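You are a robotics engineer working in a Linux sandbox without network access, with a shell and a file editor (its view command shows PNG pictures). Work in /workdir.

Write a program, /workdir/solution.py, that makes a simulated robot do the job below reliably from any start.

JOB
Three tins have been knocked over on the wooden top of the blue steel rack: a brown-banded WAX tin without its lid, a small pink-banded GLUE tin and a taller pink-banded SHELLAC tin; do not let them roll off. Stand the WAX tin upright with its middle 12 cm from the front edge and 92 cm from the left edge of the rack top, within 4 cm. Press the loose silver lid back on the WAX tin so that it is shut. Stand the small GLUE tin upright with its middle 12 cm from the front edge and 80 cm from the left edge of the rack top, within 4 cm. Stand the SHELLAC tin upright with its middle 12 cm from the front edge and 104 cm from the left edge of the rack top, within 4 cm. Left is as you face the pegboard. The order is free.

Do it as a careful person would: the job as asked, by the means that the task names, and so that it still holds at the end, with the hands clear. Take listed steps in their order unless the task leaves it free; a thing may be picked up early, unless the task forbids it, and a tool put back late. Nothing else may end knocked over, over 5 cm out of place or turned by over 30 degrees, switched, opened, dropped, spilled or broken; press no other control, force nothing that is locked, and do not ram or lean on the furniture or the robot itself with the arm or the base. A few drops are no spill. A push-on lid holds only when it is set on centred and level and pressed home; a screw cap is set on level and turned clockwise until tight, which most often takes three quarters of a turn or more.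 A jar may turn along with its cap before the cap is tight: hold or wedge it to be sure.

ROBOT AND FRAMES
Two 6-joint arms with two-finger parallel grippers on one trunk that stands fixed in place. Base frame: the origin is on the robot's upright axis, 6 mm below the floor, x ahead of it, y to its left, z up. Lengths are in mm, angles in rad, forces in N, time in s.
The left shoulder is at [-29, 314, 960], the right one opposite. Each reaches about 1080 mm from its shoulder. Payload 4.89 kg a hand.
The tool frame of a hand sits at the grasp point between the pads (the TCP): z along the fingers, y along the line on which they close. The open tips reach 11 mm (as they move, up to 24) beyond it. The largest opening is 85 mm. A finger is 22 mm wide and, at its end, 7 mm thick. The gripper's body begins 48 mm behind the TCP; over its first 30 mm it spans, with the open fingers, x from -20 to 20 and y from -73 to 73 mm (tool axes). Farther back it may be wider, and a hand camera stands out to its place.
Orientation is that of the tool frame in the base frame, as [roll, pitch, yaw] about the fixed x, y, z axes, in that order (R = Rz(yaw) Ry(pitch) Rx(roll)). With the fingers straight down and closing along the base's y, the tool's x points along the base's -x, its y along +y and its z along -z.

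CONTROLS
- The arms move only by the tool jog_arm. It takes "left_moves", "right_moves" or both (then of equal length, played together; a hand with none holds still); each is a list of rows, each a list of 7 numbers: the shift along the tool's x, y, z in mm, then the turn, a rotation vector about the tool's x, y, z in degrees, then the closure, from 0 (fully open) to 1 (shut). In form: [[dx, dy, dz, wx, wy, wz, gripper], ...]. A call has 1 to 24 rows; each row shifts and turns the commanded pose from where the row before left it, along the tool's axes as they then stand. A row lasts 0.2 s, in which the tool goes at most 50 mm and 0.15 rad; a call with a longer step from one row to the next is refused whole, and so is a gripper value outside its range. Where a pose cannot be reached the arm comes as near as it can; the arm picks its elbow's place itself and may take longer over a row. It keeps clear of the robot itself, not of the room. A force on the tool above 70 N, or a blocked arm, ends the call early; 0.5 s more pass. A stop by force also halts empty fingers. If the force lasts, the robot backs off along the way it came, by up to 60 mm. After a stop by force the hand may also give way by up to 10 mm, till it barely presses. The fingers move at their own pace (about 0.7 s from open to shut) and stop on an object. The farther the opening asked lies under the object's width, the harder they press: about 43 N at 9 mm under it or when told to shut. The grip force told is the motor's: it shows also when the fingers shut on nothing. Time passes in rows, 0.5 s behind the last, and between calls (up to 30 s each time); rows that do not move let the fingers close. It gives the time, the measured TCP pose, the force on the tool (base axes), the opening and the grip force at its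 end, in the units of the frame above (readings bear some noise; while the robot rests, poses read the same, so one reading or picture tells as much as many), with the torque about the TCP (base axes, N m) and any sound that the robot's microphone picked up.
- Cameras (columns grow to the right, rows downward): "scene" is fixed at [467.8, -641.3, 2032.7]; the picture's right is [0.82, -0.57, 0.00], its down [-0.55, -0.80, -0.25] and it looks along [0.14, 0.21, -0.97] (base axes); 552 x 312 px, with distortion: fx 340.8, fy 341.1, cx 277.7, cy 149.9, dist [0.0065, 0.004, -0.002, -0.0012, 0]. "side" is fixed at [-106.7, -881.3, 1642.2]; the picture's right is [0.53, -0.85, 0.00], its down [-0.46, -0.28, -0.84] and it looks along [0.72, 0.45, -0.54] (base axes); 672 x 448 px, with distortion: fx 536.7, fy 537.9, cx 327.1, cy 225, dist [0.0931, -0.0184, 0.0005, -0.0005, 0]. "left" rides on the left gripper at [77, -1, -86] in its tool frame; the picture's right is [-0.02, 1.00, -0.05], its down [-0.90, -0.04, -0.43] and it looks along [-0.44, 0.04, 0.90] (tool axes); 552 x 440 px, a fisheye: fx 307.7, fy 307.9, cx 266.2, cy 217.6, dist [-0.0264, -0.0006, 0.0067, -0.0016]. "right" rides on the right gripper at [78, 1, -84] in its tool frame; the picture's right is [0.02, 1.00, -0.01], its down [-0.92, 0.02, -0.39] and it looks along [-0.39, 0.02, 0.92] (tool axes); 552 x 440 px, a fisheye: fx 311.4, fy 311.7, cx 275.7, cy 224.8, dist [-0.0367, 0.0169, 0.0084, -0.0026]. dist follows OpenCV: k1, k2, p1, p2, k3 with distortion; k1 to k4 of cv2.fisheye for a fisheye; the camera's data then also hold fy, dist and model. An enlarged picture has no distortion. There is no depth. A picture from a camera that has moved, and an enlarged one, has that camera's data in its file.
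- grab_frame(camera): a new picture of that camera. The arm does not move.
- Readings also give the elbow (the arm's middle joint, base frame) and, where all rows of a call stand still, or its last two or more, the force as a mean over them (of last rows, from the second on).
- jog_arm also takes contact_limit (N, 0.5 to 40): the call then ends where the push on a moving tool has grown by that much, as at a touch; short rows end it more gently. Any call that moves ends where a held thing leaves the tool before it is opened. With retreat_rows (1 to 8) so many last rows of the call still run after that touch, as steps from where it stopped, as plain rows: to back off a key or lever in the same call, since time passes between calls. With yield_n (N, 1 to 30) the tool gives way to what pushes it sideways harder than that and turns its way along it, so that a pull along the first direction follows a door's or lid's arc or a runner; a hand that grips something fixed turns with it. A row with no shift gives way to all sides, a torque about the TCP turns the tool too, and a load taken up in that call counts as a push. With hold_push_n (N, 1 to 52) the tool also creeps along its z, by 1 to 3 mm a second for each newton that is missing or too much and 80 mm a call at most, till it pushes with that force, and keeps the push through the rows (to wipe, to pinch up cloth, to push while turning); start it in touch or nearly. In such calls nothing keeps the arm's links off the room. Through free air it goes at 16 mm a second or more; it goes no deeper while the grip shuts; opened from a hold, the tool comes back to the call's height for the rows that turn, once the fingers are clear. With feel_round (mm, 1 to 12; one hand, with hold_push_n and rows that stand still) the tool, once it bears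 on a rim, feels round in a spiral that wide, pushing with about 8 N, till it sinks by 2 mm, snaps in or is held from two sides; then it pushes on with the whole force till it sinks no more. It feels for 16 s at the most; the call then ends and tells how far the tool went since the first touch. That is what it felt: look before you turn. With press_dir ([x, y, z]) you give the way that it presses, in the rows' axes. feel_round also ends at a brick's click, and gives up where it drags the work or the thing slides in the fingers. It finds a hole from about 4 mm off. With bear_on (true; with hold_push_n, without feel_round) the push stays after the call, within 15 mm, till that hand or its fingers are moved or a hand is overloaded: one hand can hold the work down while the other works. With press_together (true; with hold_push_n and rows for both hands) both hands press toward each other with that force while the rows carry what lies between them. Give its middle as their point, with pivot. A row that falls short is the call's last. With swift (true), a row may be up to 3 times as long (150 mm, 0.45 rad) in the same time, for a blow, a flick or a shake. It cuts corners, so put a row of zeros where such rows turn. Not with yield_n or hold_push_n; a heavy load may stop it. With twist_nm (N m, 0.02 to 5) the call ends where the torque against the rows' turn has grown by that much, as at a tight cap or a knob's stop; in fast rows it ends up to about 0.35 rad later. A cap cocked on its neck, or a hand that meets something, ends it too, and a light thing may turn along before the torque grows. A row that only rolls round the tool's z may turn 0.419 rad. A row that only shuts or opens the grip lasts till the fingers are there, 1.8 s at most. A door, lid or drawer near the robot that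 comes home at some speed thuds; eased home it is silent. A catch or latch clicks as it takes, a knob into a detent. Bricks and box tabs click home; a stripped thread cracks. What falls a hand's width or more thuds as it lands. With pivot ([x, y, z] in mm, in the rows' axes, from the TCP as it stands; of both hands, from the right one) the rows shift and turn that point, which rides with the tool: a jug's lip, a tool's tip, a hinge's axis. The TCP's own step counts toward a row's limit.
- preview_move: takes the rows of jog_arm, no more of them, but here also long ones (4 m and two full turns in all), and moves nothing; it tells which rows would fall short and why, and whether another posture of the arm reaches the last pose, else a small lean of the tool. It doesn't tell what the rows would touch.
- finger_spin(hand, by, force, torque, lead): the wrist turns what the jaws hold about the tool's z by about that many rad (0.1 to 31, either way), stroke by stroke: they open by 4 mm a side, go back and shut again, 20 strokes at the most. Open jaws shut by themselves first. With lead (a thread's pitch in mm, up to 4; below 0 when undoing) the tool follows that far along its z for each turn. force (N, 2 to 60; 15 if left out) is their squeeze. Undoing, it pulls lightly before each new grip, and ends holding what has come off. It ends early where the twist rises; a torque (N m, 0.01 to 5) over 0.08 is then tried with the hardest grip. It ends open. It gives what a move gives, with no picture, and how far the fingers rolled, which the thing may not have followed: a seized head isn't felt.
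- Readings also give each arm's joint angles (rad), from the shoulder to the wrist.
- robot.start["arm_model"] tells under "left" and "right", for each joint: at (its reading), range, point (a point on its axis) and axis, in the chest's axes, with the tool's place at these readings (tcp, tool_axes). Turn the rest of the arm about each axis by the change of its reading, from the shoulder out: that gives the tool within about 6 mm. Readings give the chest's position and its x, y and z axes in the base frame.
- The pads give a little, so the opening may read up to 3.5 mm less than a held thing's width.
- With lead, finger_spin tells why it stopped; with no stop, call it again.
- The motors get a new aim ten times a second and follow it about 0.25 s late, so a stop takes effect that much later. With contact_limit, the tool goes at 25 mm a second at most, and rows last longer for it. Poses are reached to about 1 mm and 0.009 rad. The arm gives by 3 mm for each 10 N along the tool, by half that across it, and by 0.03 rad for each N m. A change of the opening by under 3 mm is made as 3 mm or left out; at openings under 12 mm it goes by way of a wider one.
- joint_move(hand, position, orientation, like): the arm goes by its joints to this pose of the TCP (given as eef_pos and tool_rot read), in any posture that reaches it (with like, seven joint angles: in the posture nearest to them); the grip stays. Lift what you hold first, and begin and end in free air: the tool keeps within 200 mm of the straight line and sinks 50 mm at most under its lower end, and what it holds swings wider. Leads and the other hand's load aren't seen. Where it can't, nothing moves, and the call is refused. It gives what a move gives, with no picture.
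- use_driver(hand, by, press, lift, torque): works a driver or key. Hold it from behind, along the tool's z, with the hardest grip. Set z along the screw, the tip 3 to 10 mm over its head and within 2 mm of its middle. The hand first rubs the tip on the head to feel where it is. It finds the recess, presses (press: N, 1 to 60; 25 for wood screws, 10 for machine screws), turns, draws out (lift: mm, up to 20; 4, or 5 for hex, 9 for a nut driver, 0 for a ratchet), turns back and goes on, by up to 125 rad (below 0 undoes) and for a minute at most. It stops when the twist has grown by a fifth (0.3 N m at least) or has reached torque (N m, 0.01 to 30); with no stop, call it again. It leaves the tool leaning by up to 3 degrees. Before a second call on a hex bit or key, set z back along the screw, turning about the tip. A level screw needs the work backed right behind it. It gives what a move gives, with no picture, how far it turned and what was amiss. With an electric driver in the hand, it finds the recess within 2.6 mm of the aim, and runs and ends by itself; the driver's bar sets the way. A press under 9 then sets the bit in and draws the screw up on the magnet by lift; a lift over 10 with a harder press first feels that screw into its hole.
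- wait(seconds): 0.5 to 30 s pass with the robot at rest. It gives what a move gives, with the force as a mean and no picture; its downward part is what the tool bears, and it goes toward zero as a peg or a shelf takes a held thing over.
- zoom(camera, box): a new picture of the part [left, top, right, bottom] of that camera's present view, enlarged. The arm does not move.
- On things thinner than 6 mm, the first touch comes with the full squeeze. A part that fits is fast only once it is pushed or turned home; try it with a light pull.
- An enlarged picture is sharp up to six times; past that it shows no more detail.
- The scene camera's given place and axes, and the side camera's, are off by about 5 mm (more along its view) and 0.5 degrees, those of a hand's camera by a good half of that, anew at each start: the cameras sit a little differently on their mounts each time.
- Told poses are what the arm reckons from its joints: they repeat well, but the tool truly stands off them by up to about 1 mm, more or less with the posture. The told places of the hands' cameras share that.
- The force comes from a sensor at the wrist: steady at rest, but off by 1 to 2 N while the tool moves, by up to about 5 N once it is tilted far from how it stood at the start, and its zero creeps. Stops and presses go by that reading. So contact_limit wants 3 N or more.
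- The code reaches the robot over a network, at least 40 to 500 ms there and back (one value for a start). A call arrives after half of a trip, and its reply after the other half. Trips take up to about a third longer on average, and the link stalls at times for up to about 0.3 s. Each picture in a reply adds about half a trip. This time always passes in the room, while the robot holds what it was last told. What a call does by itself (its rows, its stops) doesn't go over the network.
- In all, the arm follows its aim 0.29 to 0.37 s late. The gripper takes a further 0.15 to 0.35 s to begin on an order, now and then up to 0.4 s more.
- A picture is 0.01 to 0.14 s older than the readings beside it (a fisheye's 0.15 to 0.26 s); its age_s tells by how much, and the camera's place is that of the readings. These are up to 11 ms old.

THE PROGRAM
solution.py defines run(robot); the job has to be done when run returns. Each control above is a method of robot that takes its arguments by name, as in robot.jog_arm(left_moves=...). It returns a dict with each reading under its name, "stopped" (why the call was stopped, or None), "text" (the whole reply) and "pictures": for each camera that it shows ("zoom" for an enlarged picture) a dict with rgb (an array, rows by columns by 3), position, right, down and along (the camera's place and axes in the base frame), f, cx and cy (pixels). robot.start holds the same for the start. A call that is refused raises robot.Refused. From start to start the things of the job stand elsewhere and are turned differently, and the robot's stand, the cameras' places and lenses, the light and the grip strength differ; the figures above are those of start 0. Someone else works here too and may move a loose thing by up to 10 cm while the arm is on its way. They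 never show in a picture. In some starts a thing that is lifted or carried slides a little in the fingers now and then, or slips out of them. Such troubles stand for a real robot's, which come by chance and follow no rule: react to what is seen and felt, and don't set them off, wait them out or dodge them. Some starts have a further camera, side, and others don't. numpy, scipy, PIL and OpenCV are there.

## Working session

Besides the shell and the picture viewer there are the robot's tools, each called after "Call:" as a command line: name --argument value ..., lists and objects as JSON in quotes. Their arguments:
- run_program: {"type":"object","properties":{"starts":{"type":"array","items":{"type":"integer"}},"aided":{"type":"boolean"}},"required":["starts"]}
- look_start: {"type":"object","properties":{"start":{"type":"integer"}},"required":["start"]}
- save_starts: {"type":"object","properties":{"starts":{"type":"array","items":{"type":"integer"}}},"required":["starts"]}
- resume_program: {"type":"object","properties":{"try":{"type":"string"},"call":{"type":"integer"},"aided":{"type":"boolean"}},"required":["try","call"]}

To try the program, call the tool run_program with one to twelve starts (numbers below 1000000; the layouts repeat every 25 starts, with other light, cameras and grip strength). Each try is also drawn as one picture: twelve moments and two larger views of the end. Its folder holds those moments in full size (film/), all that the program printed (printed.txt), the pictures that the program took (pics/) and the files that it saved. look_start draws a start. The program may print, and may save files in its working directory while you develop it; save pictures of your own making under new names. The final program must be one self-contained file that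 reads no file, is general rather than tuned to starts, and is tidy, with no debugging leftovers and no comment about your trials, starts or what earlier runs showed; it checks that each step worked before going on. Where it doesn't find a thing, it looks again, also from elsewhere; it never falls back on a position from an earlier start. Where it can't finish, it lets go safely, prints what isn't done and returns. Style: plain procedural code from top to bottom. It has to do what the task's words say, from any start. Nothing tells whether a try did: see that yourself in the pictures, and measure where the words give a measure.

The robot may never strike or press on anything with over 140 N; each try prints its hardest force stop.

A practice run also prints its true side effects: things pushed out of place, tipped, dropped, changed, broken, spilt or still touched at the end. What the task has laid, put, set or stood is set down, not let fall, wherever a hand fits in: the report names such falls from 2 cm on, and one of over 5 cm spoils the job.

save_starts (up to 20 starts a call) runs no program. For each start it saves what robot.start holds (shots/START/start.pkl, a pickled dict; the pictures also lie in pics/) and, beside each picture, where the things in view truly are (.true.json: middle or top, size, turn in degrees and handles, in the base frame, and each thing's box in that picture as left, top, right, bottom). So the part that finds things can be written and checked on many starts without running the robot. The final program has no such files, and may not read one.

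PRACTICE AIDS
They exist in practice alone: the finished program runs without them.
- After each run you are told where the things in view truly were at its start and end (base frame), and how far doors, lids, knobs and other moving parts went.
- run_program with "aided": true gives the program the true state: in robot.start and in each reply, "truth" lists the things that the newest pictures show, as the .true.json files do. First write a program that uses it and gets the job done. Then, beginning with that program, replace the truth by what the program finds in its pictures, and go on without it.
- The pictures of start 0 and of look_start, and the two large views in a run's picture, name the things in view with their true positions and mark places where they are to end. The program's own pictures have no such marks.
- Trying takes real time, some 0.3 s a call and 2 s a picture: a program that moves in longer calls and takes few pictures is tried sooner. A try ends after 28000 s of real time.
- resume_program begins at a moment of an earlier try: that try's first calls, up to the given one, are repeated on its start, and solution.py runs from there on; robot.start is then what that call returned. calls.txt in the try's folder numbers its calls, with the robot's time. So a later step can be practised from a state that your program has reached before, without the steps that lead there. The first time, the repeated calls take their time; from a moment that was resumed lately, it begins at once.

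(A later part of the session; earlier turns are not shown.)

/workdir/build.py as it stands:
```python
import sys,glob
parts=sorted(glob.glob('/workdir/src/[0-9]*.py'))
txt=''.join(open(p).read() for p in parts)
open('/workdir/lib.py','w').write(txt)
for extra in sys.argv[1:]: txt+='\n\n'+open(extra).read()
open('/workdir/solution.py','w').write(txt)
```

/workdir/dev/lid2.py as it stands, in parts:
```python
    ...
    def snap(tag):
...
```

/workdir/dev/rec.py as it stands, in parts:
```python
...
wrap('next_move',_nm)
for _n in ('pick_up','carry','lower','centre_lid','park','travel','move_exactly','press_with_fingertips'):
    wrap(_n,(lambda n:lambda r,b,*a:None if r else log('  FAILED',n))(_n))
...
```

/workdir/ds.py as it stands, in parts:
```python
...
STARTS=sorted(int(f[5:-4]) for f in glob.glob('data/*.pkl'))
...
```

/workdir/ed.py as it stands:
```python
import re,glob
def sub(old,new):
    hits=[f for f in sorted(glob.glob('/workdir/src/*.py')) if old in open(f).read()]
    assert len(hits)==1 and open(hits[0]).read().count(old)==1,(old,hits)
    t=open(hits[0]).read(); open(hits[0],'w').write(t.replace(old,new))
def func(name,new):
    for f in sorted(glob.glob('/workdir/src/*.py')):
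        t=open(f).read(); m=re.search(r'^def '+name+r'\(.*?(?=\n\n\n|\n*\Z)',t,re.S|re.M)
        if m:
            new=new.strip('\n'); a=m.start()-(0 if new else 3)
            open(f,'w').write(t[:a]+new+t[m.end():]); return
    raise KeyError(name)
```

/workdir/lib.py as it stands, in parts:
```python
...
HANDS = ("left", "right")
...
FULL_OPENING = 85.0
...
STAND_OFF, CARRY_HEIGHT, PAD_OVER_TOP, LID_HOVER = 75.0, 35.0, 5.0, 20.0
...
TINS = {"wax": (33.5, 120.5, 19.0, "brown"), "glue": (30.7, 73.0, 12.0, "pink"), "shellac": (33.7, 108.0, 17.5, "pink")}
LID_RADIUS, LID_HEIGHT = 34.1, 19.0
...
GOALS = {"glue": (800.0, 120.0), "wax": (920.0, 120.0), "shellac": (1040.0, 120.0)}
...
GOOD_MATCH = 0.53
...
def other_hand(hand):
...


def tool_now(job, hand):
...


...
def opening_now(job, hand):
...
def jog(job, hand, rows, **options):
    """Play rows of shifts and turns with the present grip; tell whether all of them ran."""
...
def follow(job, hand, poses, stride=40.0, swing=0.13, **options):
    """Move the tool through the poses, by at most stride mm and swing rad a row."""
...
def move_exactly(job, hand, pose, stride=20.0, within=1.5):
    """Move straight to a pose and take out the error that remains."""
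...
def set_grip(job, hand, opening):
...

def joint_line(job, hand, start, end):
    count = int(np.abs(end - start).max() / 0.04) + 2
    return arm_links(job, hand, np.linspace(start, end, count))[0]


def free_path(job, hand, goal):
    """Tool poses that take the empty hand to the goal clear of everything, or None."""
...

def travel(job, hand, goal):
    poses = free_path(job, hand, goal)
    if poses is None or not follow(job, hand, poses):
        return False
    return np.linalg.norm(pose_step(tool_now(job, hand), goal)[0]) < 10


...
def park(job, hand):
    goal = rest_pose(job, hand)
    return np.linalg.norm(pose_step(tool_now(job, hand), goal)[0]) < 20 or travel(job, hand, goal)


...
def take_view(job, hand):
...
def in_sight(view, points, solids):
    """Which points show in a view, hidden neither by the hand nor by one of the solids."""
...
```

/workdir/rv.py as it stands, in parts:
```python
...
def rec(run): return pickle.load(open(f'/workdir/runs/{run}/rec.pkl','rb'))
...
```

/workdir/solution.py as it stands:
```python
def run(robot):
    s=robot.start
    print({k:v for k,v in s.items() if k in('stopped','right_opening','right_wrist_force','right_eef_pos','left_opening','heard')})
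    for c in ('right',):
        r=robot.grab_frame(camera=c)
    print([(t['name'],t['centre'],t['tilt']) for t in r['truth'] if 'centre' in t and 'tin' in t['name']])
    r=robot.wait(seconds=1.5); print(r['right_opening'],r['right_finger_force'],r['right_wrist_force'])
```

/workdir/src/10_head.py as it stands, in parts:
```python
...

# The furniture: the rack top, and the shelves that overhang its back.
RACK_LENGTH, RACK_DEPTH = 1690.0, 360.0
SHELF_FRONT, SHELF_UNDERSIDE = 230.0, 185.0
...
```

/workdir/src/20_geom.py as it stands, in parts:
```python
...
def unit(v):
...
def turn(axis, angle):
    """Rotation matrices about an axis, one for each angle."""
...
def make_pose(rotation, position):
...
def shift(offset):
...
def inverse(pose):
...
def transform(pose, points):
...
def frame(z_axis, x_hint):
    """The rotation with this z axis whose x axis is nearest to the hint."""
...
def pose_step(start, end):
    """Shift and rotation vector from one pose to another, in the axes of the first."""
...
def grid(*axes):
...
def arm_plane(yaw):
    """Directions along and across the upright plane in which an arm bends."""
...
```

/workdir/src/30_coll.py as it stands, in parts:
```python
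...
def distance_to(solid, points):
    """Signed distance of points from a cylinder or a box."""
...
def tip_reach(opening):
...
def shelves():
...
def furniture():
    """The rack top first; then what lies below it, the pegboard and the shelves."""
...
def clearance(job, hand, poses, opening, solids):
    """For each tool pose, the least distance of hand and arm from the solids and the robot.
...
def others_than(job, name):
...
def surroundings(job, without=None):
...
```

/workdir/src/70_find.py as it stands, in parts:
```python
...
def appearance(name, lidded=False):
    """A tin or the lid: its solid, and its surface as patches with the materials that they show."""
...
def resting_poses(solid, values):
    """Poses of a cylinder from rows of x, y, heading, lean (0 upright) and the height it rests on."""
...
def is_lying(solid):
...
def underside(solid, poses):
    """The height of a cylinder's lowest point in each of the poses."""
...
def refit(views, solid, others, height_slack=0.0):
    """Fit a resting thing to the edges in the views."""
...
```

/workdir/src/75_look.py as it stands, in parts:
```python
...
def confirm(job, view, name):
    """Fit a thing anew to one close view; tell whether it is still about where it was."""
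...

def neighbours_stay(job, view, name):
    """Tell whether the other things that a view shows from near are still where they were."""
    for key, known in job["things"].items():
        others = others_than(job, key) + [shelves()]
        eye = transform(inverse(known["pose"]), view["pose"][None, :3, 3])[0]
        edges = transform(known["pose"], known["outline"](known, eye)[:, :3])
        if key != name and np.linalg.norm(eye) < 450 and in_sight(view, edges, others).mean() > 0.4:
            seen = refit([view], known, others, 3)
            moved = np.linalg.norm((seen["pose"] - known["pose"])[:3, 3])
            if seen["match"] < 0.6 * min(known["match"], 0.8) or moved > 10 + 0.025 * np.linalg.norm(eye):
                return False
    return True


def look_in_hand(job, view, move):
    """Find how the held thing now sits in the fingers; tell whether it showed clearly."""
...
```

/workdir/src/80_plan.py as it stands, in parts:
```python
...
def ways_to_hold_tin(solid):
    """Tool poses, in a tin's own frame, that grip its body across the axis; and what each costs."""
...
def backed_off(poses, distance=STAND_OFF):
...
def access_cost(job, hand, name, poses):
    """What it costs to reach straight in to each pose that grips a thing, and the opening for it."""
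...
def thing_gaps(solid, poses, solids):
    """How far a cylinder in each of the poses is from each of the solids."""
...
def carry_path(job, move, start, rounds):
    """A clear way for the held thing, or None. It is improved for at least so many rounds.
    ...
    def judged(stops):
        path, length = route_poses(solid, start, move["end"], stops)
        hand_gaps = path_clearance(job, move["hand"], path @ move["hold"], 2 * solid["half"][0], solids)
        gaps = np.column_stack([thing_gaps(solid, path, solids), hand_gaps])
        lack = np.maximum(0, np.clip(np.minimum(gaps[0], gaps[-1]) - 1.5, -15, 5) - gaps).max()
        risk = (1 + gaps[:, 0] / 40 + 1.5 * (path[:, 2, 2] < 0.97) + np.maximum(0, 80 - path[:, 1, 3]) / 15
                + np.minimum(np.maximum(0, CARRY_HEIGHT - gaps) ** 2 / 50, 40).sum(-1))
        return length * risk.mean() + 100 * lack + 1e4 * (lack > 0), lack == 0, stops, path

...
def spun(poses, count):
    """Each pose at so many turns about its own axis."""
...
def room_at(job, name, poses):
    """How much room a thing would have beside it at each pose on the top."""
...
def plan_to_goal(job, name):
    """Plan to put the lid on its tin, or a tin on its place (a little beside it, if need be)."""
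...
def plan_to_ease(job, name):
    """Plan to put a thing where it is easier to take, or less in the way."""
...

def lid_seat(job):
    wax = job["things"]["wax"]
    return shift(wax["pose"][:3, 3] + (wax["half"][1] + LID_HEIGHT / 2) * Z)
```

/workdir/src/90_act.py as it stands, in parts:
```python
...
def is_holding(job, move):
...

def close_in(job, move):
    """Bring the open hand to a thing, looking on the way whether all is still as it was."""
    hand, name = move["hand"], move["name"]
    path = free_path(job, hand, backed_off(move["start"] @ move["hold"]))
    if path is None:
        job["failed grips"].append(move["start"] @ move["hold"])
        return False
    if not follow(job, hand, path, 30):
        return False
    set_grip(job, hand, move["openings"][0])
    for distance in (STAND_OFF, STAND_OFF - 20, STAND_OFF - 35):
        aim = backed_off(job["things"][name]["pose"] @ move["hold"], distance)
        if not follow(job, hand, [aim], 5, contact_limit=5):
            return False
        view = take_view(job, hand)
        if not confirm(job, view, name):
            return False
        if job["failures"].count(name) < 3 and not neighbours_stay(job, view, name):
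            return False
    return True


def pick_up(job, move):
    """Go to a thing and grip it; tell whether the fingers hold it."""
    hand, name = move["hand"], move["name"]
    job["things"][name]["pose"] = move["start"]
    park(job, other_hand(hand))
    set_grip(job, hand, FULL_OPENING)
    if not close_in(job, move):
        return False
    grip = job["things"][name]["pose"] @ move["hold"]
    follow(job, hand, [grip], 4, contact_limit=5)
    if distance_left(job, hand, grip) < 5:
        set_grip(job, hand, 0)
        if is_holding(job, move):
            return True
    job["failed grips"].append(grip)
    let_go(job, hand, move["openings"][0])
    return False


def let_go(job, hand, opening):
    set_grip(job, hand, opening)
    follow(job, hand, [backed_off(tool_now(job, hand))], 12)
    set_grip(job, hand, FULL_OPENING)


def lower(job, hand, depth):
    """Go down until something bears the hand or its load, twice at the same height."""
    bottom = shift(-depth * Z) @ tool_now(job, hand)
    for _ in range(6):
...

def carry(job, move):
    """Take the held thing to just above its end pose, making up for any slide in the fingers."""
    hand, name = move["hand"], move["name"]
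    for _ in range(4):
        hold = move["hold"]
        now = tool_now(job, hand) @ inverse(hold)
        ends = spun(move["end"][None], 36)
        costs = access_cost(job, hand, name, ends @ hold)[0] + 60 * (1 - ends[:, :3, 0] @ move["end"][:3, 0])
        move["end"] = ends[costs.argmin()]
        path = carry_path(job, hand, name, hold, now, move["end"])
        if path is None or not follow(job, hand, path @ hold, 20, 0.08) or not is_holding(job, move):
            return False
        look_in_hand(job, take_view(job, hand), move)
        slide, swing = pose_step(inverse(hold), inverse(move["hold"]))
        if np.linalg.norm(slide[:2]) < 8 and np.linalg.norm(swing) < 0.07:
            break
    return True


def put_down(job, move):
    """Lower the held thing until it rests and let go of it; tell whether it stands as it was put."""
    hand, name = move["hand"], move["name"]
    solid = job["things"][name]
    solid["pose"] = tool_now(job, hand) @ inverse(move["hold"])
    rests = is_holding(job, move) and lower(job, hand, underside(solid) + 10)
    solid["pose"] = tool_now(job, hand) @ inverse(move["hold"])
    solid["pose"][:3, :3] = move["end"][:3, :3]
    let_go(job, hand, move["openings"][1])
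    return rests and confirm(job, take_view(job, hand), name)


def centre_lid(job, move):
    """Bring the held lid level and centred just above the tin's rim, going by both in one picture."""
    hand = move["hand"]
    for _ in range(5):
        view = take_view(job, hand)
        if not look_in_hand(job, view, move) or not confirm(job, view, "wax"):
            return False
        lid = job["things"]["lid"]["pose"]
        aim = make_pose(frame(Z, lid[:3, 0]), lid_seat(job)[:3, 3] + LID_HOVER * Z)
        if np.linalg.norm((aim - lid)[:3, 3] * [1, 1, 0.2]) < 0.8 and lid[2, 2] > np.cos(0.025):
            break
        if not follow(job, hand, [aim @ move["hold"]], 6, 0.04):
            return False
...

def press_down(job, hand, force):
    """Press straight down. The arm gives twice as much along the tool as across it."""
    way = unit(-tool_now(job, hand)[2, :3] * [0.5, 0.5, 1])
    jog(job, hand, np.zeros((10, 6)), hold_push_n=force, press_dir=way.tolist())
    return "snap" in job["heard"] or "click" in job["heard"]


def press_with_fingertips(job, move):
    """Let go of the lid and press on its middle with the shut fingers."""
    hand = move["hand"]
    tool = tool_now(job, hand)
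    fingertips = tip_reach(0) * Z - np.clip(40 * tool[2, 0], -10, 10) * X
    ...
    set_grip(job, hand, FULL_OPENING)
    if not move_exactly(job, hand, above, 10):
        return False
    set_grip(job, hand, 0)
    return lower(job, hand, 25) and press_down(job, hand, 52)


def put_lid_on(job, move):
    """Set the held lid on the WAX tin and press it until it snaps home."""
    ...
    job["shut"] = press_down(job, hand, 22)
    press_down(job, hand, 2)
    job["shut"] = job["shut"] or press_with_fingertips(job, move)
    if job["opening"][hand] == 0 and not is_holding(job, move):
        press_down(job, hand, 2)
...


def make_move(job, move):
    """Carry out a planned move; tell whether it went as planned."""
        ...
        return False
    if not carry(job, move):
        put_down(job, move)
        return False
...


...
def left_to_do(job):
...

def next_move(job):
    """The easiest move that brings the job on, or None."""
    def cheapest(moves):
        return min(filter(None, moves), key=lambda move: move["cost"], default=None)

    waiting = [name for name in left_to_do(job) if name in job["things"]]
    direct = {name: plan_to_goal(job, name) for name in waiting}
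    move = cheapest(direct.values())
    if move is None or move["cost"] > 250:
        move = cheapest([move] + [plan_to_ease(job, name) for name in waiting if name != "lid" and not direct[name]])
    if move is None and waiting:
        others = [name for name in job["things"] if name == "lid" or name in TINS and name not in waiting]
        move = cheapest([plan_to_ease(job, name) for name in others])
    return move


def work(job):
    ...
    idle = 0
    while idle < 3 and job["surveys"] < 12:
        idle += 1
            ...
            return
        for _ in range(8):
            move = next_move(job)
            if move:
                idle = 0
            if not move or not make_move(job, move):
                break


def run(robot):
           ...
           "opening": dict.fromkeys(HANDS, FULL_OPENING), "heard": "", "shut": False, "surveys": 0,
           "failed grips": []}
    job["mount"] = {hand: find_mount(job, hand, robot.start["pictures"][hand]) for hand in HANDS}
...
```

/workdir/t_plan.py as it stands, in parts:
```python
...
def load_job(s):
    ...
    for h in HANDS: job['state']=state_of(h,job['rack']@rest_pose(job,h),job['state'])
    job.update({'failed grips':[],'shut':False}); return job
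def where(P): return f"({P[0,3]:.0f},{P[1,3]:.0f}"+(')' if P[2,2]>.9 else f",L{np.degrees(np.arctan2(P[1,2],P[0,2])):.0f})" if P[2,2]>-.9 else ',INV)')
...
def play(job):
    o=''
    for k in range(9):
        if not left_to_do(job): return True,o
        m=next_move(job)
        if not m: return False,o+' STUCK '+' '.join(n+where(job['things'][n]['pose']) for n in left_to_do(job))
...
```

```bash
cd /workdir && export OMP_NUM_THREADS=1 OPENBLAS_NUM_THREADS=1; cat > /tmp/e.py <<'E'
import sys; sys.path.insert(0,'/workdir')
from ed import *
func("move_exactly",'''
def distance_left(job, hand, pose):
    return np.linalg.norm((tool_now(job, hand) - pose)[:3, 3])
''')
func("travel",'''
def travel(job, hand, goal):
    poses = free_path(job, hand, goal)
    return poses is not None and follow(job, hand, poses) and distance_left(job, hand, goal) < 10
''')
sub("np.linalg.norm(pose_step(tool_now(job, hand), goal)[0]) < 20","distance_left(job, hand, goal) < 20")
func("neighbours_stay",'''
def is_unchanged(job, view):
    """Tell whether the things that a view shows from near are still where they were."""
    for name, known in job["things"].items():
        others = others_than(job, name) + [shelves()]
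        eye = transform(inverse(known["pose"]), view["pose"][None, :3, 3])[0]
        edges = transform(known["pose"], known["outline"](known, eye)[:, :3])
        if np.linalg.norm(eye) < 450 and in_sight(view, edges, others).mean() > 0.4:
            seen = refit([view], known, others, 3)
            moved = np.linalg.norm((seen["pose"] - known["pose"])[:3, 3]) - 0.025 * np.linalg.norm(eye)
            if known["match"] > GOOD_MATCH and (seen["match"] < 0.45 or moved > 10):
                return False
    return True
''')
func("close_in",'''
def close_in(job, move, path):
    """Bring the open hand up to a thing, looking on the way whether all is still as it was."""
    hand, name = move["hand"], move["name"]
    doubts = job["failures"].count(name) < 3
    near = np.argmax(np.linalg.norm((path - path[-1])[:, :3, 3], axis=-1) < 80)
    if not follow(job, hand, path[:near + 1], 30) or doubts and not is_unchanged(job, take_view(job, hand)):
        return False
    arrived = follow(job, hand, path[near:], 20)
    set_grip(job, hand, move["openings"][0])
    for distance in STAND_OFF - np.array([0, 20, 35]):
        aim = backed_off(job["things"][name]["pose"] @ move["hold"], distance)
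        arrived = arrived and follow(job, hand, [aim], 5, contact_limit=5)
        view = take_view(job, hand)
        if not arrived or not confirm(job, view, name) or doubts and not is_unchanged(job, view):
            follow(job, hand, path[near:][::-1], 20)
            return False
    return True
''')
func("pick_up",'''
def pick_up(job, move):
    """Go to a thing and grip it; tell whether the fingers hold it."""
    hand, name = move["hand"], move["name"]
    job["things"][name]["pose"] = move["start"]
    park(job, other_hand(hand))
    grip = move["start"] @ move["hold"]
    path = free_path(job, hand, backed_off(grip))
    if path is not None:
        if not close_in(job, move, path):
            set_grip(job, hand, FULL_OPENING)
            return False
        grip = job["things"][name]["pose"] @ move["hold"]
        move["tare"] = load_on(job, hand)
        follow(job, hand, [grip], 4, contact_limit=5)
        if distance_left(job, hand, grip) < 5:
            set_grip(job, hand, 0)
            if is_holding(job, move):
                return True
        let_go(job, hand, move["openings"][0])
    job["failed grips"].append(grip)
    return False
''')
sub("def joint_line(",'''def load_on(job, hand):
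    """The weight that the wrist feels, in N."""
    jog(job, hand, np.zeros((3, 6)))
    return -job["state"][hand + "_wrist_force"][2]


def joint_line(''')
func("carry",'''
def carry(job, move):
    """Take the held thing to just above its end pose, making up for any slide in the fingers."""
    hand, name = move["hand"], move["name"]
    for _ in range(5):
        hold, ends = move["hold"], spun(move["end"][None], 36)
        costs = access_cost(job, hand, name, ends @ hold)[0] + 60 * (1 - ends[:, :3, 0] @ move["end"][:3, 0])
        move["end"] = ends[costs.argmin()]
        path = carry_path(job, move, tool_now(job, hand) @ inverse(hold), 12)
        if path is None:
            return False
        arrived = follow(job, hand, path @ hold, 20, 0.08)
        if not is_holding(job, move) or not (arrived or "left the tool" in job["state"]["stopped"]):
            return False
        look_in_hand(job, take_view(job, hand), move)
        slide, swing = pose_step(inverse(hold), inverse(move["hold"]))
        if arrived and np.linalg.norm(slide) < 8 and np.linalg.norm(swing) < 0.07:
            break
    return arrived
''')
func("put_down",'''
def put_down(job, move):
    """Lower the held thing until it rests and let go of it; tell whether it stays as it was put."""
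    hand, solid = move["hand"], job["things"][move["name"]]
    pose = tool_now(job, hand) @ inverse(move["hold"])
    rests = lower(job, hand, underside(solid, pose) + 10)
    pose = tool_now(job, hand) @ inverse(move["hold"])
    axis = pose[:3, 2] * (Z if abs(pose[2, 2]) > 0.7 else X + Y)
    solid["pose"] = make_pose(frame(axis, pose[:3, 0]), pose[:3, 3])
    let_go(job, hand, move["openings"][1])
    return rests and confirm(job, take_view(job, hand), move["name"])


def give_up(job, move):
    """Put the held thing back where it was taken; if it is lost, take the hand away upward."""
    hand = move["hand"]
    move.update(end=move["start"], openings=move["openings"][::-1])
    if is_holding(job, move):
        carry(job, move)
    if is_holding(job, move):
        put_down(job, move)
    else:
        let_go(job, hand, opening_now(job, hand))
''')
func("let_go",'''
def let_go(job, hand, opening):
    """Open the fingers and draw the hand back as far as there is room."""
    set_grip(job, hand, opening)
    path = backed_off(tool_now(job, hand), np.linspace(0, STAND_OFF, 16))
    gaps = clearance(job, hand, path, opening, furniture())[0]
    follow(job, hand, path[np.minimum.accumulate(gaps) >= min(gaps[0], 0) - 5], 12)
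    set_grip(job, hand, FULL_OPENING)
''')
sub("if not move_exactly(job, hand, above, 10):","if not follow(job, hand, [above], 10):")
func("put_lid_on",'''
def press_home(job, move):
    """Press the lid that rests on the tin, harder if need be; tell whether it was heard to snap."""
    hand = move["hand"]
    press_down(job, hand, 22)
    if press_down(job, hand, 2):
        return True
    tool = tool_now(job, hand)
    fingertips = tip_reach(0) * Z - np.clip(40 * tool[2, 0], -10, 10) * X
    above = make_pose(tool[:3, :3], lid_seat(job)[:3, 3] + (LID_HEIGHT / 2 + 15) * Z) @ shift(-fingertips)
    set_grip(job, hand, FULL_OPENING)
    if follow(job, hand, [above], 10):
        set_grip(job, hand, 0)
        if lower(job, hand, 25):
            press_down(job, hand, 52)
            press_down(job, hand, 2)
        follow(job, hand, [above], 6)
    return has_snapped(job)


def put_lid_on(job, move):
    """Set the held lid on the WAX tin and press it home; tell whether that shut the tin."""
    hand = move["hand"]
    job["heard"] = ""
    tin_hangs_on = move["start"][2, 3] > TINS["wax"][1] and load_on(job, hand) - move["tare"] > 3
    if not (tin_hangs_on or centre_lid(job, move)) or not lower(job, hand, CARRY_HEIGHT + 8):
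        give_up(job, move)
        return False
    job["shut"] = press_home(job, move) or tin_hangs_on
    let_go(job, hand, FULL_OPENING)
    job["things"]["lid"]["pose"] = lid_seat(job)
    if job["shut"]:
        pose = shift(LID_HEIGHT / 2 * Z) @ job["things"]["wax"]["pose"]
        job["things"]["wax"].update(appearance("wax", True)[0], pose=pose)
        del job["things"]["lid"]
    return job["shut"] and confirm(job, take_view(job, hand), "wax")
''')
func("press_with_fingertips","")
func("press_down",'''
def has_snapped(job):
    return "snap" in job["heard"] or "click" in job["heard"]


def press_down(job, hand, force):
    """Press straight down. The arm gives twice as much along the tool as across it."""
    way = unit(-tool_now(job, hand)[2, :3] * [0.5, 0.5, 1])
    jog(job, hand, np.zeros((10, 6)), hold_push_n=force, press_dir=way.tolist())
''')
sub("""    if press_down(job, hand, 2):
""","""    press_down(job, hand, 2)
    if has_snapped(job):
""")
sub("""    if not carry(job, move):
        put_down(job, move)""","""    if not carry(job, move):
        give_up(job, move)""")
sub('''key=lambda move: move["cost"], default=None)''','''default=None,
                   key=lambda move: move["cost"] + 60 * job["failures"].count(move["name"]))''')
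sub("""            if move:
                idle = 0
            if not move or not make_move(job, move):
                break
""","""            if not move:
                break
            idle = 0
            if not make_move(job, move):
                job["failures"].append(move["name"])
                break
""")
sub('"failed grips": []}','"failures": [], "failed grips": []}')
E
python /tmp/e.py; python build.py; sed -i "s/'failed grips':\[\],/'failed grips':[],'failures':[],/" t_plan.py; sed -i "s/,'move_exactly','press_with_fingertips'/,'close_in','press_home','is_unchanged'/" dev/rec.py; time python t_plan.py $(seq 0 24)
```

```text
multiprocessing.pool.RemoteTraceback: 
"""
Traceback (most recent call last):
  File "/workdir/t_plan.py", line 31, in one
    t0=time.time(); return f'{s:2d} '+play(load_job(s))[1]+f'{time.time()-t0:.0f}s'
                                           ~~~~~~~~^^^
  File "/workdir/t_plan.py", line 5, in load_job
    d=load(s); job=pickle.load(open(f'/tmp/job{s}.pkl','rb')); M=inverse(job['rack'])@d['rack']
  File "/workdir/ds.py", line 5, in load
    d=pickle.load(open(f'data/{s}.pkl','rb')); rack=d['rack']; T={}
                  ~~~~^^^^^^^^^^^^^^^^^^^^^^
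FileNotFoundError: [Errno 2] No such file or directory: 'data/20.pkl'
"""

The above exception was the direct cause of the following exception:

Traceback (most recent call last):
  File "/workdir/t_plan.py", line 32, in <module>
    if __name__=='__main__': print('\n'.join(Pool(2).map(one,[int(a) for a in sys.argv[1:]] or STARTS,1)))
                                             ~~~~~~~~~~~^^^^^^^^^^^^^^^^^^^^^^^^^^^^^^^^^^^^^^^^^^^^^^^^
FileNotFoundError: [Errno 2] No such file or directory: 'data/20.pkl'

real	1m10.047s
user	2m16.470s
sys	0m1.248s
```

```bash
cd /workdir && export OMP_NUM_THREADS=1 OPENBLAS_NUM_THREADS=1; time python t_plan.py; cat > /tmp/v.py <<'E'
import sys,time; sys.path.insert(0,'/workdir')
from t_plan import *
from rv import rec
job=rec('012_start119')['fails'][-1]; job['failures']=[]
t=time.time(); print(play(job),time.time()-t)
for s in (0,13):
    job=load_job(s); m=plan_to_goal(job,'wax'); t=time.time(); p=carry_path(job,m,m['start'],12); so=job['things']['wax']
    print(s,time.time()-t); print(np.int32([p[::2,0,3],p[::2,1,3],underside(so,p[::2]),np.degrees(np.arccos(p[::2,2,2].clip(-1,1))),thing_gaps(so,p[::2],surroundings(job,'wax')[1:]).min(-1),clearance(job,m['hand'],p[::2]@m['hold'],67,surroundings(job,'wax'))[0]]))
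E
python /tmp/v.py
```

```text
 0 gR c54 a45 z9 g22 | wR c56 a60 z8 g27 | sR c57 a60 z3 g20 | lR c70 a0 z12 g11 | 7s
 1 sR c44 a60 z3 g32 | wR c56 a30 z32 g27 | gR c65 a45 z9 g36 | lR c70 a0 z12 g11 | 7s
 2 sL c60 a60 z27 g19 | wL c356 a90 z8 g4>(950,75,L-90) | gL c60 a60 z14 g17 | wL c89 a60 z0 g15 | lL c94 a15 z15 g12 | 11s
 3 sR c45 a60 z11 g26 | gR c54 a60 z6 g15 | wL c56 a60 z8 g52 | lL c96 a15 z15 g11 | 7s
 4 gR c46 a60 z6 g19 | sR c50 a60 z3 g21 | wL c78 a30 z48 g14 | lL c95 a15 z15 g12 | 9s
 5 gR c42 a60 z6 g23 | wR c44 a60 z8 g24 | lL c97 a15 z15 g11 | sR c211 a60 z35 g7 | 4s
 6 sR c48 a60 z11 g24 | gR c54 a45 z9 g28 | wR c56 a45 z32 g26 | lR c70 a0 z12 g11 | 5s
 7 sR c43 a60 z3 g37 | gR c47 a60 z6 g21 | wR c55 a45 z32 g28 | lR c73 a0 z12 g10 | 6s
 8 gR c45 a60 z6 g20 | wR c42 a60 z8 g29 | sR c73 a60 z3 g19 | lL c97 a15 z15 g11 | 6s
 9 gR c40 a60 z6 g32 | wR c48 a60 z8 g22 | sR c69 a60 z3 g14 | lR c94 a15 z15 g12 | 5s
10 gL c52 a45 z9 g27 | wR c43 a60 z8 g29 | sR c82 a60 z3 g10 | lL c94 a15 z15 g12 | 5s
11 gR c45 a60 z6 g20 | wR c42 a60 z8 g26 | sR c68 a60 z3 g19 | lL c94 a15 z15 g12 | 6s
12 gR c52 a60 z6 g25 | wR c69 a60 z8 g21 | lR c73 a0 z12 g10 | sR c90 a75 z3 g10 | 6s
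13 sR c68 a60 z-5 g15 | wR c71 a45 z32 g18 | lR c73 a0 z12 g10 | gR c73 a60 z6 g14 | 4s
14 sR c48 a60 z3 g19 | wR c178 a45 z48 g3 | gR c69 a60 z6 g17 | lR c70 a0 z12 g11 | 2s
15 sR c49 a60 z11 g22 | wR c60 a60 z8 g19 | gR c70 a45 z9 g19 | lL c97 a15 z15 g11 | 6s
16 sR c47 a60 z11 g24 | wR c79 a45 z48 g12 | lR c70 a0 z12 g11 | gR c71 a45 z9 g22 | 4s
17 gR c41 a60 z6 g24 | wR c44 a60 z8 g24 | sR c63 a60 z3 g18 | lL c97 a15 z15 g11 | 5s
18 wL c47 a60 z8 g49 | lL c101 a15 z15 g11 | gL c102 a45 z9 g17 | sR c153 a45 z32 g6 | 5s
19 sR c55 a60 z3 g21 | wR c101 a45 z32 g11 | gR c66 a60 z6 g22 | lR c70 a0 z12 g11 | 8s
21 sR c44 a60 z11 g28 | wL c88 a60 z8 g10 | gL c65 a45 z9 g25 | lL c97 a15 z15 g11 | 8s
22 sR c51 a60 z3 g18 | gR c52 a45 z9 g26 | wR c56 a45 z32 g28 | lR c70 a0 z12 g11 | 5s
23 gR c41 a60 z6 g24 | sR c47 a60 z11 g29 | wL c58 a60 z8 g35 | lR c95 a15 z15 g12 | 6s
24 gR c48 a60 z6 g25 | wR c53 a60 z8 g33 | lR c73 a0 z12 g10 | sR c104 a45 z32 g11 | 5s
45 gR c54 a60 z6 g14 | wR c42 a60 z8 g38 | lL c96 a15 z15 g11 | sR c142 a60 z11 g5 | 5s
(False, ' STUCK wax(813,285,L1) lid(852,48)') 0.5102269649505615
0 0.7437658309936523
[[655 665 674 688 705 721 737 750 763 776 789 801 814 827 840 853 867 882 897 912]
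 [163 164 164 164 163 163 162 160 158 157 155 153 151 149 147 145 141 135 129 123]
 [ 87 100 113 117 116 115 114 105  95  86  76  67  57  48  38  29  25  25  25  25]
 [  0   0   0   0   0   0   0   0   0   0   0   0   0   0   0   0   0   0   0   0]
 [ -2  10  23  24  24  25  25  27  29  31  33  35  37  41  37  31  27  24  25  29]
 [ 29  27  26  26  25  25  25  26  27  29  24  23  25  30  36  40  44  50  56  62]]
13 0.7199463844299316
[[726 734 743 752 761 773 784 795 806 818 830 841 853 865 876 888 900 911 915 918]
 [159 158 157 156 154 150 146 141 138 137 136 135 134 133 132 131 131 130 126 122]
 [  0   9  19  29  35  32  29  26  24  24  24  24  24  24  24  24  24  24  25  24]
 [ 90  90  90  90  88  84  80  76  71  66  61  56  51  45  40  35  30  25  15   5]
 [ 20  23  24  26  27  22  17  17  25  37  48  43  37  30  26  26  27  30  29  28]
 [ 13  21  22  23  25  29  27  25  23  20  19  19  20  21  22  23  23  24  28  32]]
real	1m15.322s
user	2m25.243s
sys	0m1.302s
```

```bash
cd /workdir && export OMP_NUM_THREADS=1 OPENBLAS_NUM_THREADS=1; cat > /tmp/v.py <<'E'
import sys,time; sys.path.insert(0,'/workdir')
from t_plan import *
from rv import rec
job=rec('012_start119')['fails'][-1]; job['failures']=[]
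s=job['things']['wax']; H,C=ways_to_hold_tin(s); st=spun(s['pose'][None],72); G=(st@H[:,None]).reshape(-1,4,4); idx=np.repeat(np.arange(len(H)),72)
ok=(np.abs(G[:,2,1])<.8)&(G[:,2,2]<0); G=G[ok]; idx=idx[ok]
F=furniture()
for hand in HANDS:
  for label,S in (('furn',F),('all',surroundings(job,'wax'))):
    g=np.array([np.min([clearance(job,hand,backed_off(G,d),76,[f])[0] for d in (0,30,75)],0) for f in S]).T
    for i in np.argsort(-g.min(1))[:3]: print(hand,label,'slant',round(np.degrees(np.arcsin(G[i,2,1]))),'lean',round(np.degrees(np.arccos(-H[idx[i]][2,2]))),H[idx[i]][:3,3],g[i])
print({n:np.int32(s['pose'][:3,3]).tolist() for n,s in job['things'].items()})
E
python /tmp/v.py
```

```text
left furn slant 0 lean 0 [ 0.   0.  48.2] [-100. -100. -100. -100. -100.]
left furn slant -5 lean 0 [ 0.   0.  48.2] [-100. -100. -100. -100. -100.]
left furn slant -10 lean 0 [ 0.   0.  48.2] [-100. -100. -100. -100. -100.]
left all slant 0 lean 0 [ 0.   0.  48.2] [-100. -100. -100. -100. -100. -100. -100. -100. -100. -100. -100. -100.]
left all slant -5 lean 0 [ 0.   0.  48.2] [-100. -100. -100. -100. -100. -100. -100. -100. -100. -100. -100. -100.]
left all slant -10 lean 0 [ 0.   0.  48.2] [-100. -100. -100. -100. -100. -100. -100. -100. -100. -100. -100. -100.]
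right furn slant 40 lean 45 [-5.7  0.  29.9] [ 0.2 71.  22.9  1.  71. ]
right furn slant 40 lean 135 [ -5.7   0.  -29.4] [ 0.2 71.  24.4  1.  71. ]
right furn slant -40 lean 45 [-5.7  0.  29.9] [ 0.2 71.  22.9  1.  71. ]
right all slant -50 lean 60 [ -6.9   0.  -35.8] [-3.8 71.  30.5  1.9 71.  37.2 11.3 25.9 71.  71.  71.  71. ]
right all slant -45 lean 105 [  0.    0.  -31.8] [-5.7 71.  23.8 -5.6 71.  71.  10.8 48.8 71.  71.  71.  34.7]
right all slant -45 lean 105 [  0.    0.  -47.8] [-5.7 71.  24.2 -5.3 71.  71.   8.1 49.1 71.  71.  71.  23.4]
{'shellac': [1038, 117, 65], 'wax': [812, 285, 35], 'glue': [800, 120, 45], 'lid': [852, 48, 10], 'candle 0': [1358, 217, 66], 'candle 1': [1503, 238, 57], 'candle 2': [1409, 116, 40], 'carton': [542, 154, 47]}
```

```bash
cd /workdir && export OMP_NUM_THREADS=1 OPENBLAS_NUM_THREADS=1; cat > /tmp/e.py <<'E'
import sys; sys.path.insert(0,'/workdir')
from ed import *
sub("1.5 * (path[:, 2, 2] < 0.97)","2 * np.hypot(*path[:, :2, 2].T)")
sub("""
# The furniture:""","""
# How far one stroke of a fingertip rolls a lying tin, and how high over the tin it sets out.
ROLL_STEP, ROLL_HOVER = 24.0, 12.0

# The furniture:""")
sub("def lid_seat(job):",'''def plan_to_roll(job, name):
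    """Plan to roll a lying tin out into the open by one stroke of a fingertip, or None."""
    solid, solids = job["things"][name], surroundings(job, name)
    if not is_lying(solid) or underside(solid, solid["pose"]) > 12:
        return None
    steps = np.outer([0, 1, -1], ROLL_STEP * unit(np.cross(Z, solid["pose"][:3, 2])))
    places = shift(steps) @ solid["pose"]
    room = room_at(job, name, places)
    gain = np.minimum(room, 25) / 2 - np.maximum(np.abs(places[:, 1, 3] - 120), 50) - 100 * (room < min(room[0], 3))
    step, end = steps[gain.argmax()], places[gain.argmax()]
    heading, lean, roll = np.radians(grid(range(0, 360, 15), (0, 20, 35, 45, 55, 65), range(0, 360, 45))).T
    rotations = turn(Z, heading) @ turn(Y, lean) @ frame(-Z, X) @ turn(Z, roll)
    tips = transform(make_pose(rotations, np.zeros(3)), grid((-11, 11), (-7, 7), [tip_reach(0)]))
    lowest = tips[np.arange(len(tips)), tips[..., 2].argmin(1)]
    first = make_pose(rotations, solid["pose"][:3, 3] + (solid["half"][0] + ROLL_HOVER) * Z - step / 2 - lowest)
    moves = []
    for hand in HANDS:
        gaps = np.full(len(first), 25.0)
        for poses, tin in ((first, solid), (shift(2 * step) @ first, dict(solid, pose=end))):
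            checks = [(shift(-ROLL_HOVER * Z) @ poses, 0, solids), (backed_off(poses), FULL_OPENING, solids)]
            checks += [(backed_off(poses, distance), 0, solids) for distance in (0, 25, 50)]
            gaps = np.minimum(gaps, np.min([clearance(job, hand, *check)[0] for check in checks], 0))
            gaps[clearance(job, hand, poses, 0, [tin])[0] < ROLL_HOVER - 3] = 0
        if step.any() and gaps.max() > 2:
            moves.append({"cost": 250 + 500 / gaps.max(), "name": name, "hand": hand, "openings": (0, 0),
                          "hold": inverse(solid["pose"]) @ first[gaps.argmax()], "start": solid["pose"], "end": end})
    return cheapest(job, moves)


def cheapest(job, moves):
    """The cheapest of the moves; each failure with a thing makes its moves dearer."""
    return min(filter(None, moves), default=None,
               key=lambda move: move["cost"] + 60 * job["failures"].count(move["name"]))


def lid_seat(job):''')
func("next_move",'''
def next_move(job):
    """The easiest move that brings the job on, or None."""
    waiting = [name for name in left_to_do(job) if name in job["things"]]
    direct = {name: plan_to_goal(job, name) for name in waiting}
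    move = cheapest(job, direct.values())
    if move is None or move["cost"] > 250:
        tins = [name for name in waiting if name in TINS]
        move = cheapest(job, [move] + [plan_to_roll(job, name) for name in tins]
                        + [plan_to_ease(job, name) for name in tins if not direct[name]])
    if move is None and waiting:
        others = [name for name in job["things"] if name == "lid" or name in TINS and name not in waiting]
        move = cheapest(job, [plan_to_ease(job, name) for name in others])
    return move
''')
func("press_down",'''
def press_down(job, hand, force, stroke=np.zeros(3)):
    """Press straight down, also through a stroke. The arm gives most along the tool."""
    axes = tool_now(job, hand)[:3, :3]
    count = 24 if stroke.any() else 10
    jog(job, hand, [[*stroke @ axes / count, 0, 0, 0]] * count,
        hold_push_n=force, press_dir=unit(-axes[2] * [0.5, 0.5, 1]).tolist())
''')
func("close_in",'''
def close_in(job, move):
    """Bring the hand up to a thing, looking on the way whether all is still as it was."""
    hand, name = move["hand"], move["name"]
    job["things"][name]["pose"] = move["start"]
    park(job, other_hand(hand))
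    path = free_path(job, hand, backed_off(move["start"] @ move["hold"]))
    if path is None:
        job["failed grips"].append(move["start"] @ move["hold"])
        return False
    wary = job["failures"].count(name) < 3
    near = np.argmax(np.linalg.norm((path - path[-1])[:, :3, 3], axis=-1) < 80)
    if not follow(job, hand, path[:near + 1], 30) or wary and not is_unchanged(job, take_view(job, hand)):
        return False
    arrived = follow(job, hand, path[near:], 20)
    set_grip(job, hand, move["openings"][0])
    for distance in STAND_OFF - np.array([0, 20, 35]):
        aim = backed_off(job["things"][name]["pose"] @ move["hold"], distance)
        arrived = arrived and follow(job, hand, [aim], 5, contact_limit=5)
        view = take_view(job, hand)
        if not arrived or not confirm(job, view, name) or wary and not is_unchanged(job, view):
            follow(job, hand, path[near:][::-1], 20)
            set_grip(job, hand, FULL_OPENING)
            return False
    return True


def reach_in(job, move):
    """Go the last bit to a thing, gently; tell whether the hand got there."""
    aim = job["things"][move["name"]]["pose"] @ move["hold"]
    follow(job, move["hand"], [aim], 4, contact_limit=5)
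    return distance_left(job, move["hand"], aim) < 5
''')
func("pick_up",'''
def pick_up(job, move):
    """Grip the thing before the hand; tell whether the fingers hold it."""
    hand = move["hand"]
    move["tare"] = load_on(job, hand)
    if reach_in(job, move):
        set_grip(job, hand, 0)
        if is_holding(job, move):
            return True
    job["failed grips"].append(move["start"] @ move["hold"])
    let_go(job, hand, move["openings"][0])
    return False
''')
func("make_move",'''
def roll(job, move):
    """Roll the lying tin before the hand under a fingertip; tell whether it went along."""
    hand, solid = move["hand"], job["things"][move["name"]]
    step = (move["end"] - move["start"])[:3, 3]
    touches = reach_in(job, move) and lower(job, hand, ROLL_HOVER + 10)
    if touches:
        press_down(job, hand, 6, 2 * step)
        solid["pose"] = shift(step) @ solid["pose"]
        follow(job, hand, [shift(ROLL_HOVER * Z) @ tool_now(job, hand)], 2)
    let_go(job, hand, 0)
    return touches and confirm(job, take_view(job, hand), move["name"])


def make_move(job, move):
    """Carry out a planned move; tell whether it went as planned."""
    if not close_in(job, move):
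        return False
    if move["openings"] == (0, 0):
        return roll(job, move)
    if not pick_up(job, move):
        return False
    if not carry(job, move):
        give_up(job, move)
        return False
    onto_tin = move["name"] == "lid" and move["end"][2, 3] > LID_HEIGHT
    return put_lid_on(job, move) if onto_tin else put_down(job, move)
''')
sub("for _ in range(8):\n            move","for _ in range(12):\n            move")
sub('job["surveys"] < 12','job["surveys"] < 15')
E
python /tmp/e.py; python build.py; sed -i "s/range(9)/range(16)/" t_plan.py; cat > t_fuzz.py <<'E'
from t_plan import *
def make(k):
    r=np.random.default_rng(k); s=STARTS[k%len(STARTS)]; job=load_job(s); mode=('move','drop')[r.integers(2)]
    n=r.choice([*TINS,'lid'] if mode=='move' else list(TINS)); so=job['things'][n]; P0=so['pose']
    for o in TINS:
        if o!=n and r.random()<.5:
            P=shift([*GOALS[o],job['things'][o]['half'][1]])
            if room_at(job,o,P[None])[0]>20: job['things'][o]['pose']=P
    for _ in range(500):
        if mode=='move':
            P=make_pose(turn(Z,r.normal(0,.5))@P0[:3,:3],P0[:3,3]+r.uniform(20,100)*arm_plane(np.array(r.uniform(0,7)))[0])
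            if underside(so,P0)>20 and distance_to(job['things']['carton'],(P[:3,3]*[1,1,0]+40*Z)[None])[0]>-10: continue
        else:
            c=P0[:2,3]+r.uniform(.1,.9)*(GOALS[n]-P0[:2,3])+r.uniform(-1,1,2)*[110,190]
            P=resting_poses(so,np.array([[*c,r.uniform(0,7),np.pi/2,0]]))[0]
        if 20<P[1,3] and thing_gaps(so,P[None],others_than(job,n)+[dict(furniture()[2],margin=0)]).min()>0: break
    so['pose']=P; return job,f'{k} L{s} {mode} {n}{where(P)}: '
def one(k):
    job,o=make(k); t=time.time(); ok,txt=play(job); return ok,o+txt+f' {time.time()-t:.0f}s',txt.count('|')
if __name__=='__main__':
    R=Pool(2).map(one,range(int(sys.argv[1]),int(sys.argv[2])) if len(sys.argv)==3 else map(int,sys.argv[1:]),1)
    print(sum(r[0] for r in R),'of',len(R))
    for ok,o,n in R:
        if not ok or n>8: print(o[:420])
E
time python t_fuzz.py 0 100
```

```text
83 of 100
2 L2 drop wax(802,268,L75): sR c66 a60 z3 g11 |  STUCK wax(802,268,L75) lid(856,52) 1s
3 L3 drop wax(733,210,L150): sR c45 a60 z11 g26 | wR c270 a102 z-15 g30>(721,189,L150) | gR c242 a60 z6 g25>(1130,75) | gR c327 a60 z6 g23 | gR c242 a60 z6 g25>(1130,75) | gR c327 a60 z6 g23 | gR c242 a60 z6 g25>(1130,75) | gR c327 a60 z6 g23 | gR c242 a60 z6 g25>(1130,75) | gR c327 a60 z6 g23 | gR c242 a60 z6 g25>(1130,75) | gR c327 a60 z6 g23 | gR c242 a60 z6 g25>(1130,75) | gR c327 a60 z6 g23 | gR c242 a60 z6 g25>
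4 L4 drop shellac(1071,223,L35): gR c46 a60 z6 g19 | wR c74 a45 z48 g13 | lL c95 a15 z15 g12 |  STUCK shellac(1071,223,L35) 7s
10 L10 drop shellac(1077,291,L-29): gL c52 a45 z9 g36 | lL c94 a15 z15 g12 |  STUCK shellac(1077,291,L-29) 2s
11 L11 move wax(672,248): sR c68 a60 z3 g19 |  STUCK wax(672,248) lid(853,49) 12s
12 L12 drop wax(762,315,L1): gR c48 a60 z6 g33 |  STUCK wax(762,315,L1) lid(851,48) 2s
15 L15 drop shellac(1116,285,L7): wR c60 a60 z8 g19 | gR c70 a45 z9 g19 | lL c97 a15 z15 g11 |  STUCK shellac(1116,285,L7) 4s
22 L23 drop glue(725,299,L-18): lR c95 a15 z15 g12 |  STUCK glue(725,299,L-18) 1s
26 L1 drop glue(712,225,L135): lR c70 a0 z12 g11 |  STUCK glue(712,225,L135) 1s
30 L5 move wax(744,209): gR c209 a60 z6 g25>(740,75) | gR c287 a60 z6 g27 | gR c209 a60 z6 g25>(740,75) | gR c287 a60 z6 g27 | gR c209 a60 z6 g25>(740,75) | gR c287 a60 z6 g27 | gR c209 a60 z6 g25>(740,75) | gR c287 a60 z6 g27 | gR c209 a60 z6 g25>(740,75) | gR c287 a60 z6 g27 | gR c209 a60 z6 g25>(740,75) | gR c287 a60 z6 g27 | gR c209 a60 z6 g25>(740,75) | gR c287 a60 z6 g27 | gR c209 a60 z6 g25>(740,75) | gR c287 
40 L15 drop shellac(1241,201,L45): wR c60 a60 z8 g19 | gR c70 a45 z9 g19 | lL c97 a15 z15 g11 | sR c270 a142 z-12 g38>(1258,184,L45) | sR c270 a145 z-16 g27>(1275,167,L45) | sR c270 a145 z-13 g53>(1292,150,L45) | sR c340 a135 z-37 g20>(1040,75,L150) | sR c222 a75 z-13 g13>(1040,75) | sR c42 a60 z11 g45 |  9s
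44 L19 drop wax(821,265,L65): gR c66 a60 z6 g22 | wR c296 a122 z-16 g11>(843,255,L65) | wR c274 a122 z-16 g21>(865,245,L65) | wR c274 a129 z-15 g21>(887,235,L65) | wR c279 a138 z-10 g17>(909,225,L65) | wR c270 a144 z-14 g26>(931,215,L65) | wR c270 a145 z-17 g28>(952,205,L65) | wR c270 a132 z-15 g25>(974,195,L65) | wR c405 a120 z8 g4>(950,75,L-60) | wR c74 a45 z40 g19 | lR c70 a0 z12 g11 |  15s
47 L23 move shellac(1236,185): wR c47 a60 z8 g21 | lR c95 a15 z15 g12 |  STUCK shellac(1236,185) 2s
52 L2 drop glue(684,264,L160): sL c58 a60 z27 g19 | wL c270 a128 z-5 g30>(757,171,L17) | wL c270 a124 z-5 g25>(764,148,L17) | wL c236 a75 z48 g2 | lL c94 a15 z15 g12 | gL c322 a134 z-9 g8>(676,242,L160) | gL c291 a134 z-21 g12>(668,219,L160) | gL c440 a105 z-26 g3>(770,125,L150) | gL c268 a60 z6 g2 |  12s
55 L5 drop shellac(1119,207,L-78): wR c44 a60 z8 g24 | lL c97 a15 z15 g11 |  STUCK shellac(1119,207,L-78) 2s
58 L8 drop wax(898,286,L-179): gR c40 a60 z6 g34 |  STUCK wax(898,286,L-179) lid(853,49) 1s
59 L9 drop glue(694,285,L171): wL c48 a60 z8 g25 | lR c94 a15 z15 g12 |  STUCK glue(694,285,L171) 3s
68 L18 move glue(662,52,L-151): wL c47 a60 z8 g49 | lL c101 a15 z15 g11 | sR c153 a45 z32 g6 |  STUCK glue(662,52,L-151) 3s
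77 L2 move lid(897,106): wL c477 a90 z-32 g7>(710,75,L90) | wL c358 a90 z0 g8>(710,75,L-90) | wL c240 a60 z8 g20>(710,75) | gR c281 a45 z9 g23>(1130,75) | gR c358 a45 z9 g11 | gR c281 a45 z9 g23>(1130,75) | gR c358 a45 z9 g11 | gR c281 a45 z9 g23>(1130,75) | gR c358 a45 z9 g11 | gR c281 a45 z9 g23>(1130,75) | gR c358 a45 z9 g11 | gR c281 a45 z9 g23>(1130,75) | gR c358 a45 z9 g11 | gR c281 a45 z9 g23>(1130,75) | gR c3
83 L8 drop wax(797,292,L-141): sR c58 a60 z3 g19 |  STUCK wax(797,292,L-141) lid(853,49) 1s
90 L15 drop glue(755,251,L17): sR c49 a60 z11 g22 | wR c60 a60 z8 g19 | lL c97 a15 z15 g11 | gR c274 a92 z2 g25>(762,228,L17) | gL c270 a92 z-7 g31>(769,205,L17) | gL c270 a112 z-11 g31>(776,182,L17) | gL c270 a120 z-2 g26>(783,159,L17) | gR c290 a75 z-26 g6>(800,125,L-30) | gR c135 a60 z-2 g4 |  12s
real	6m37.402s
user	12m52.457s
sys	0m4.557s
```

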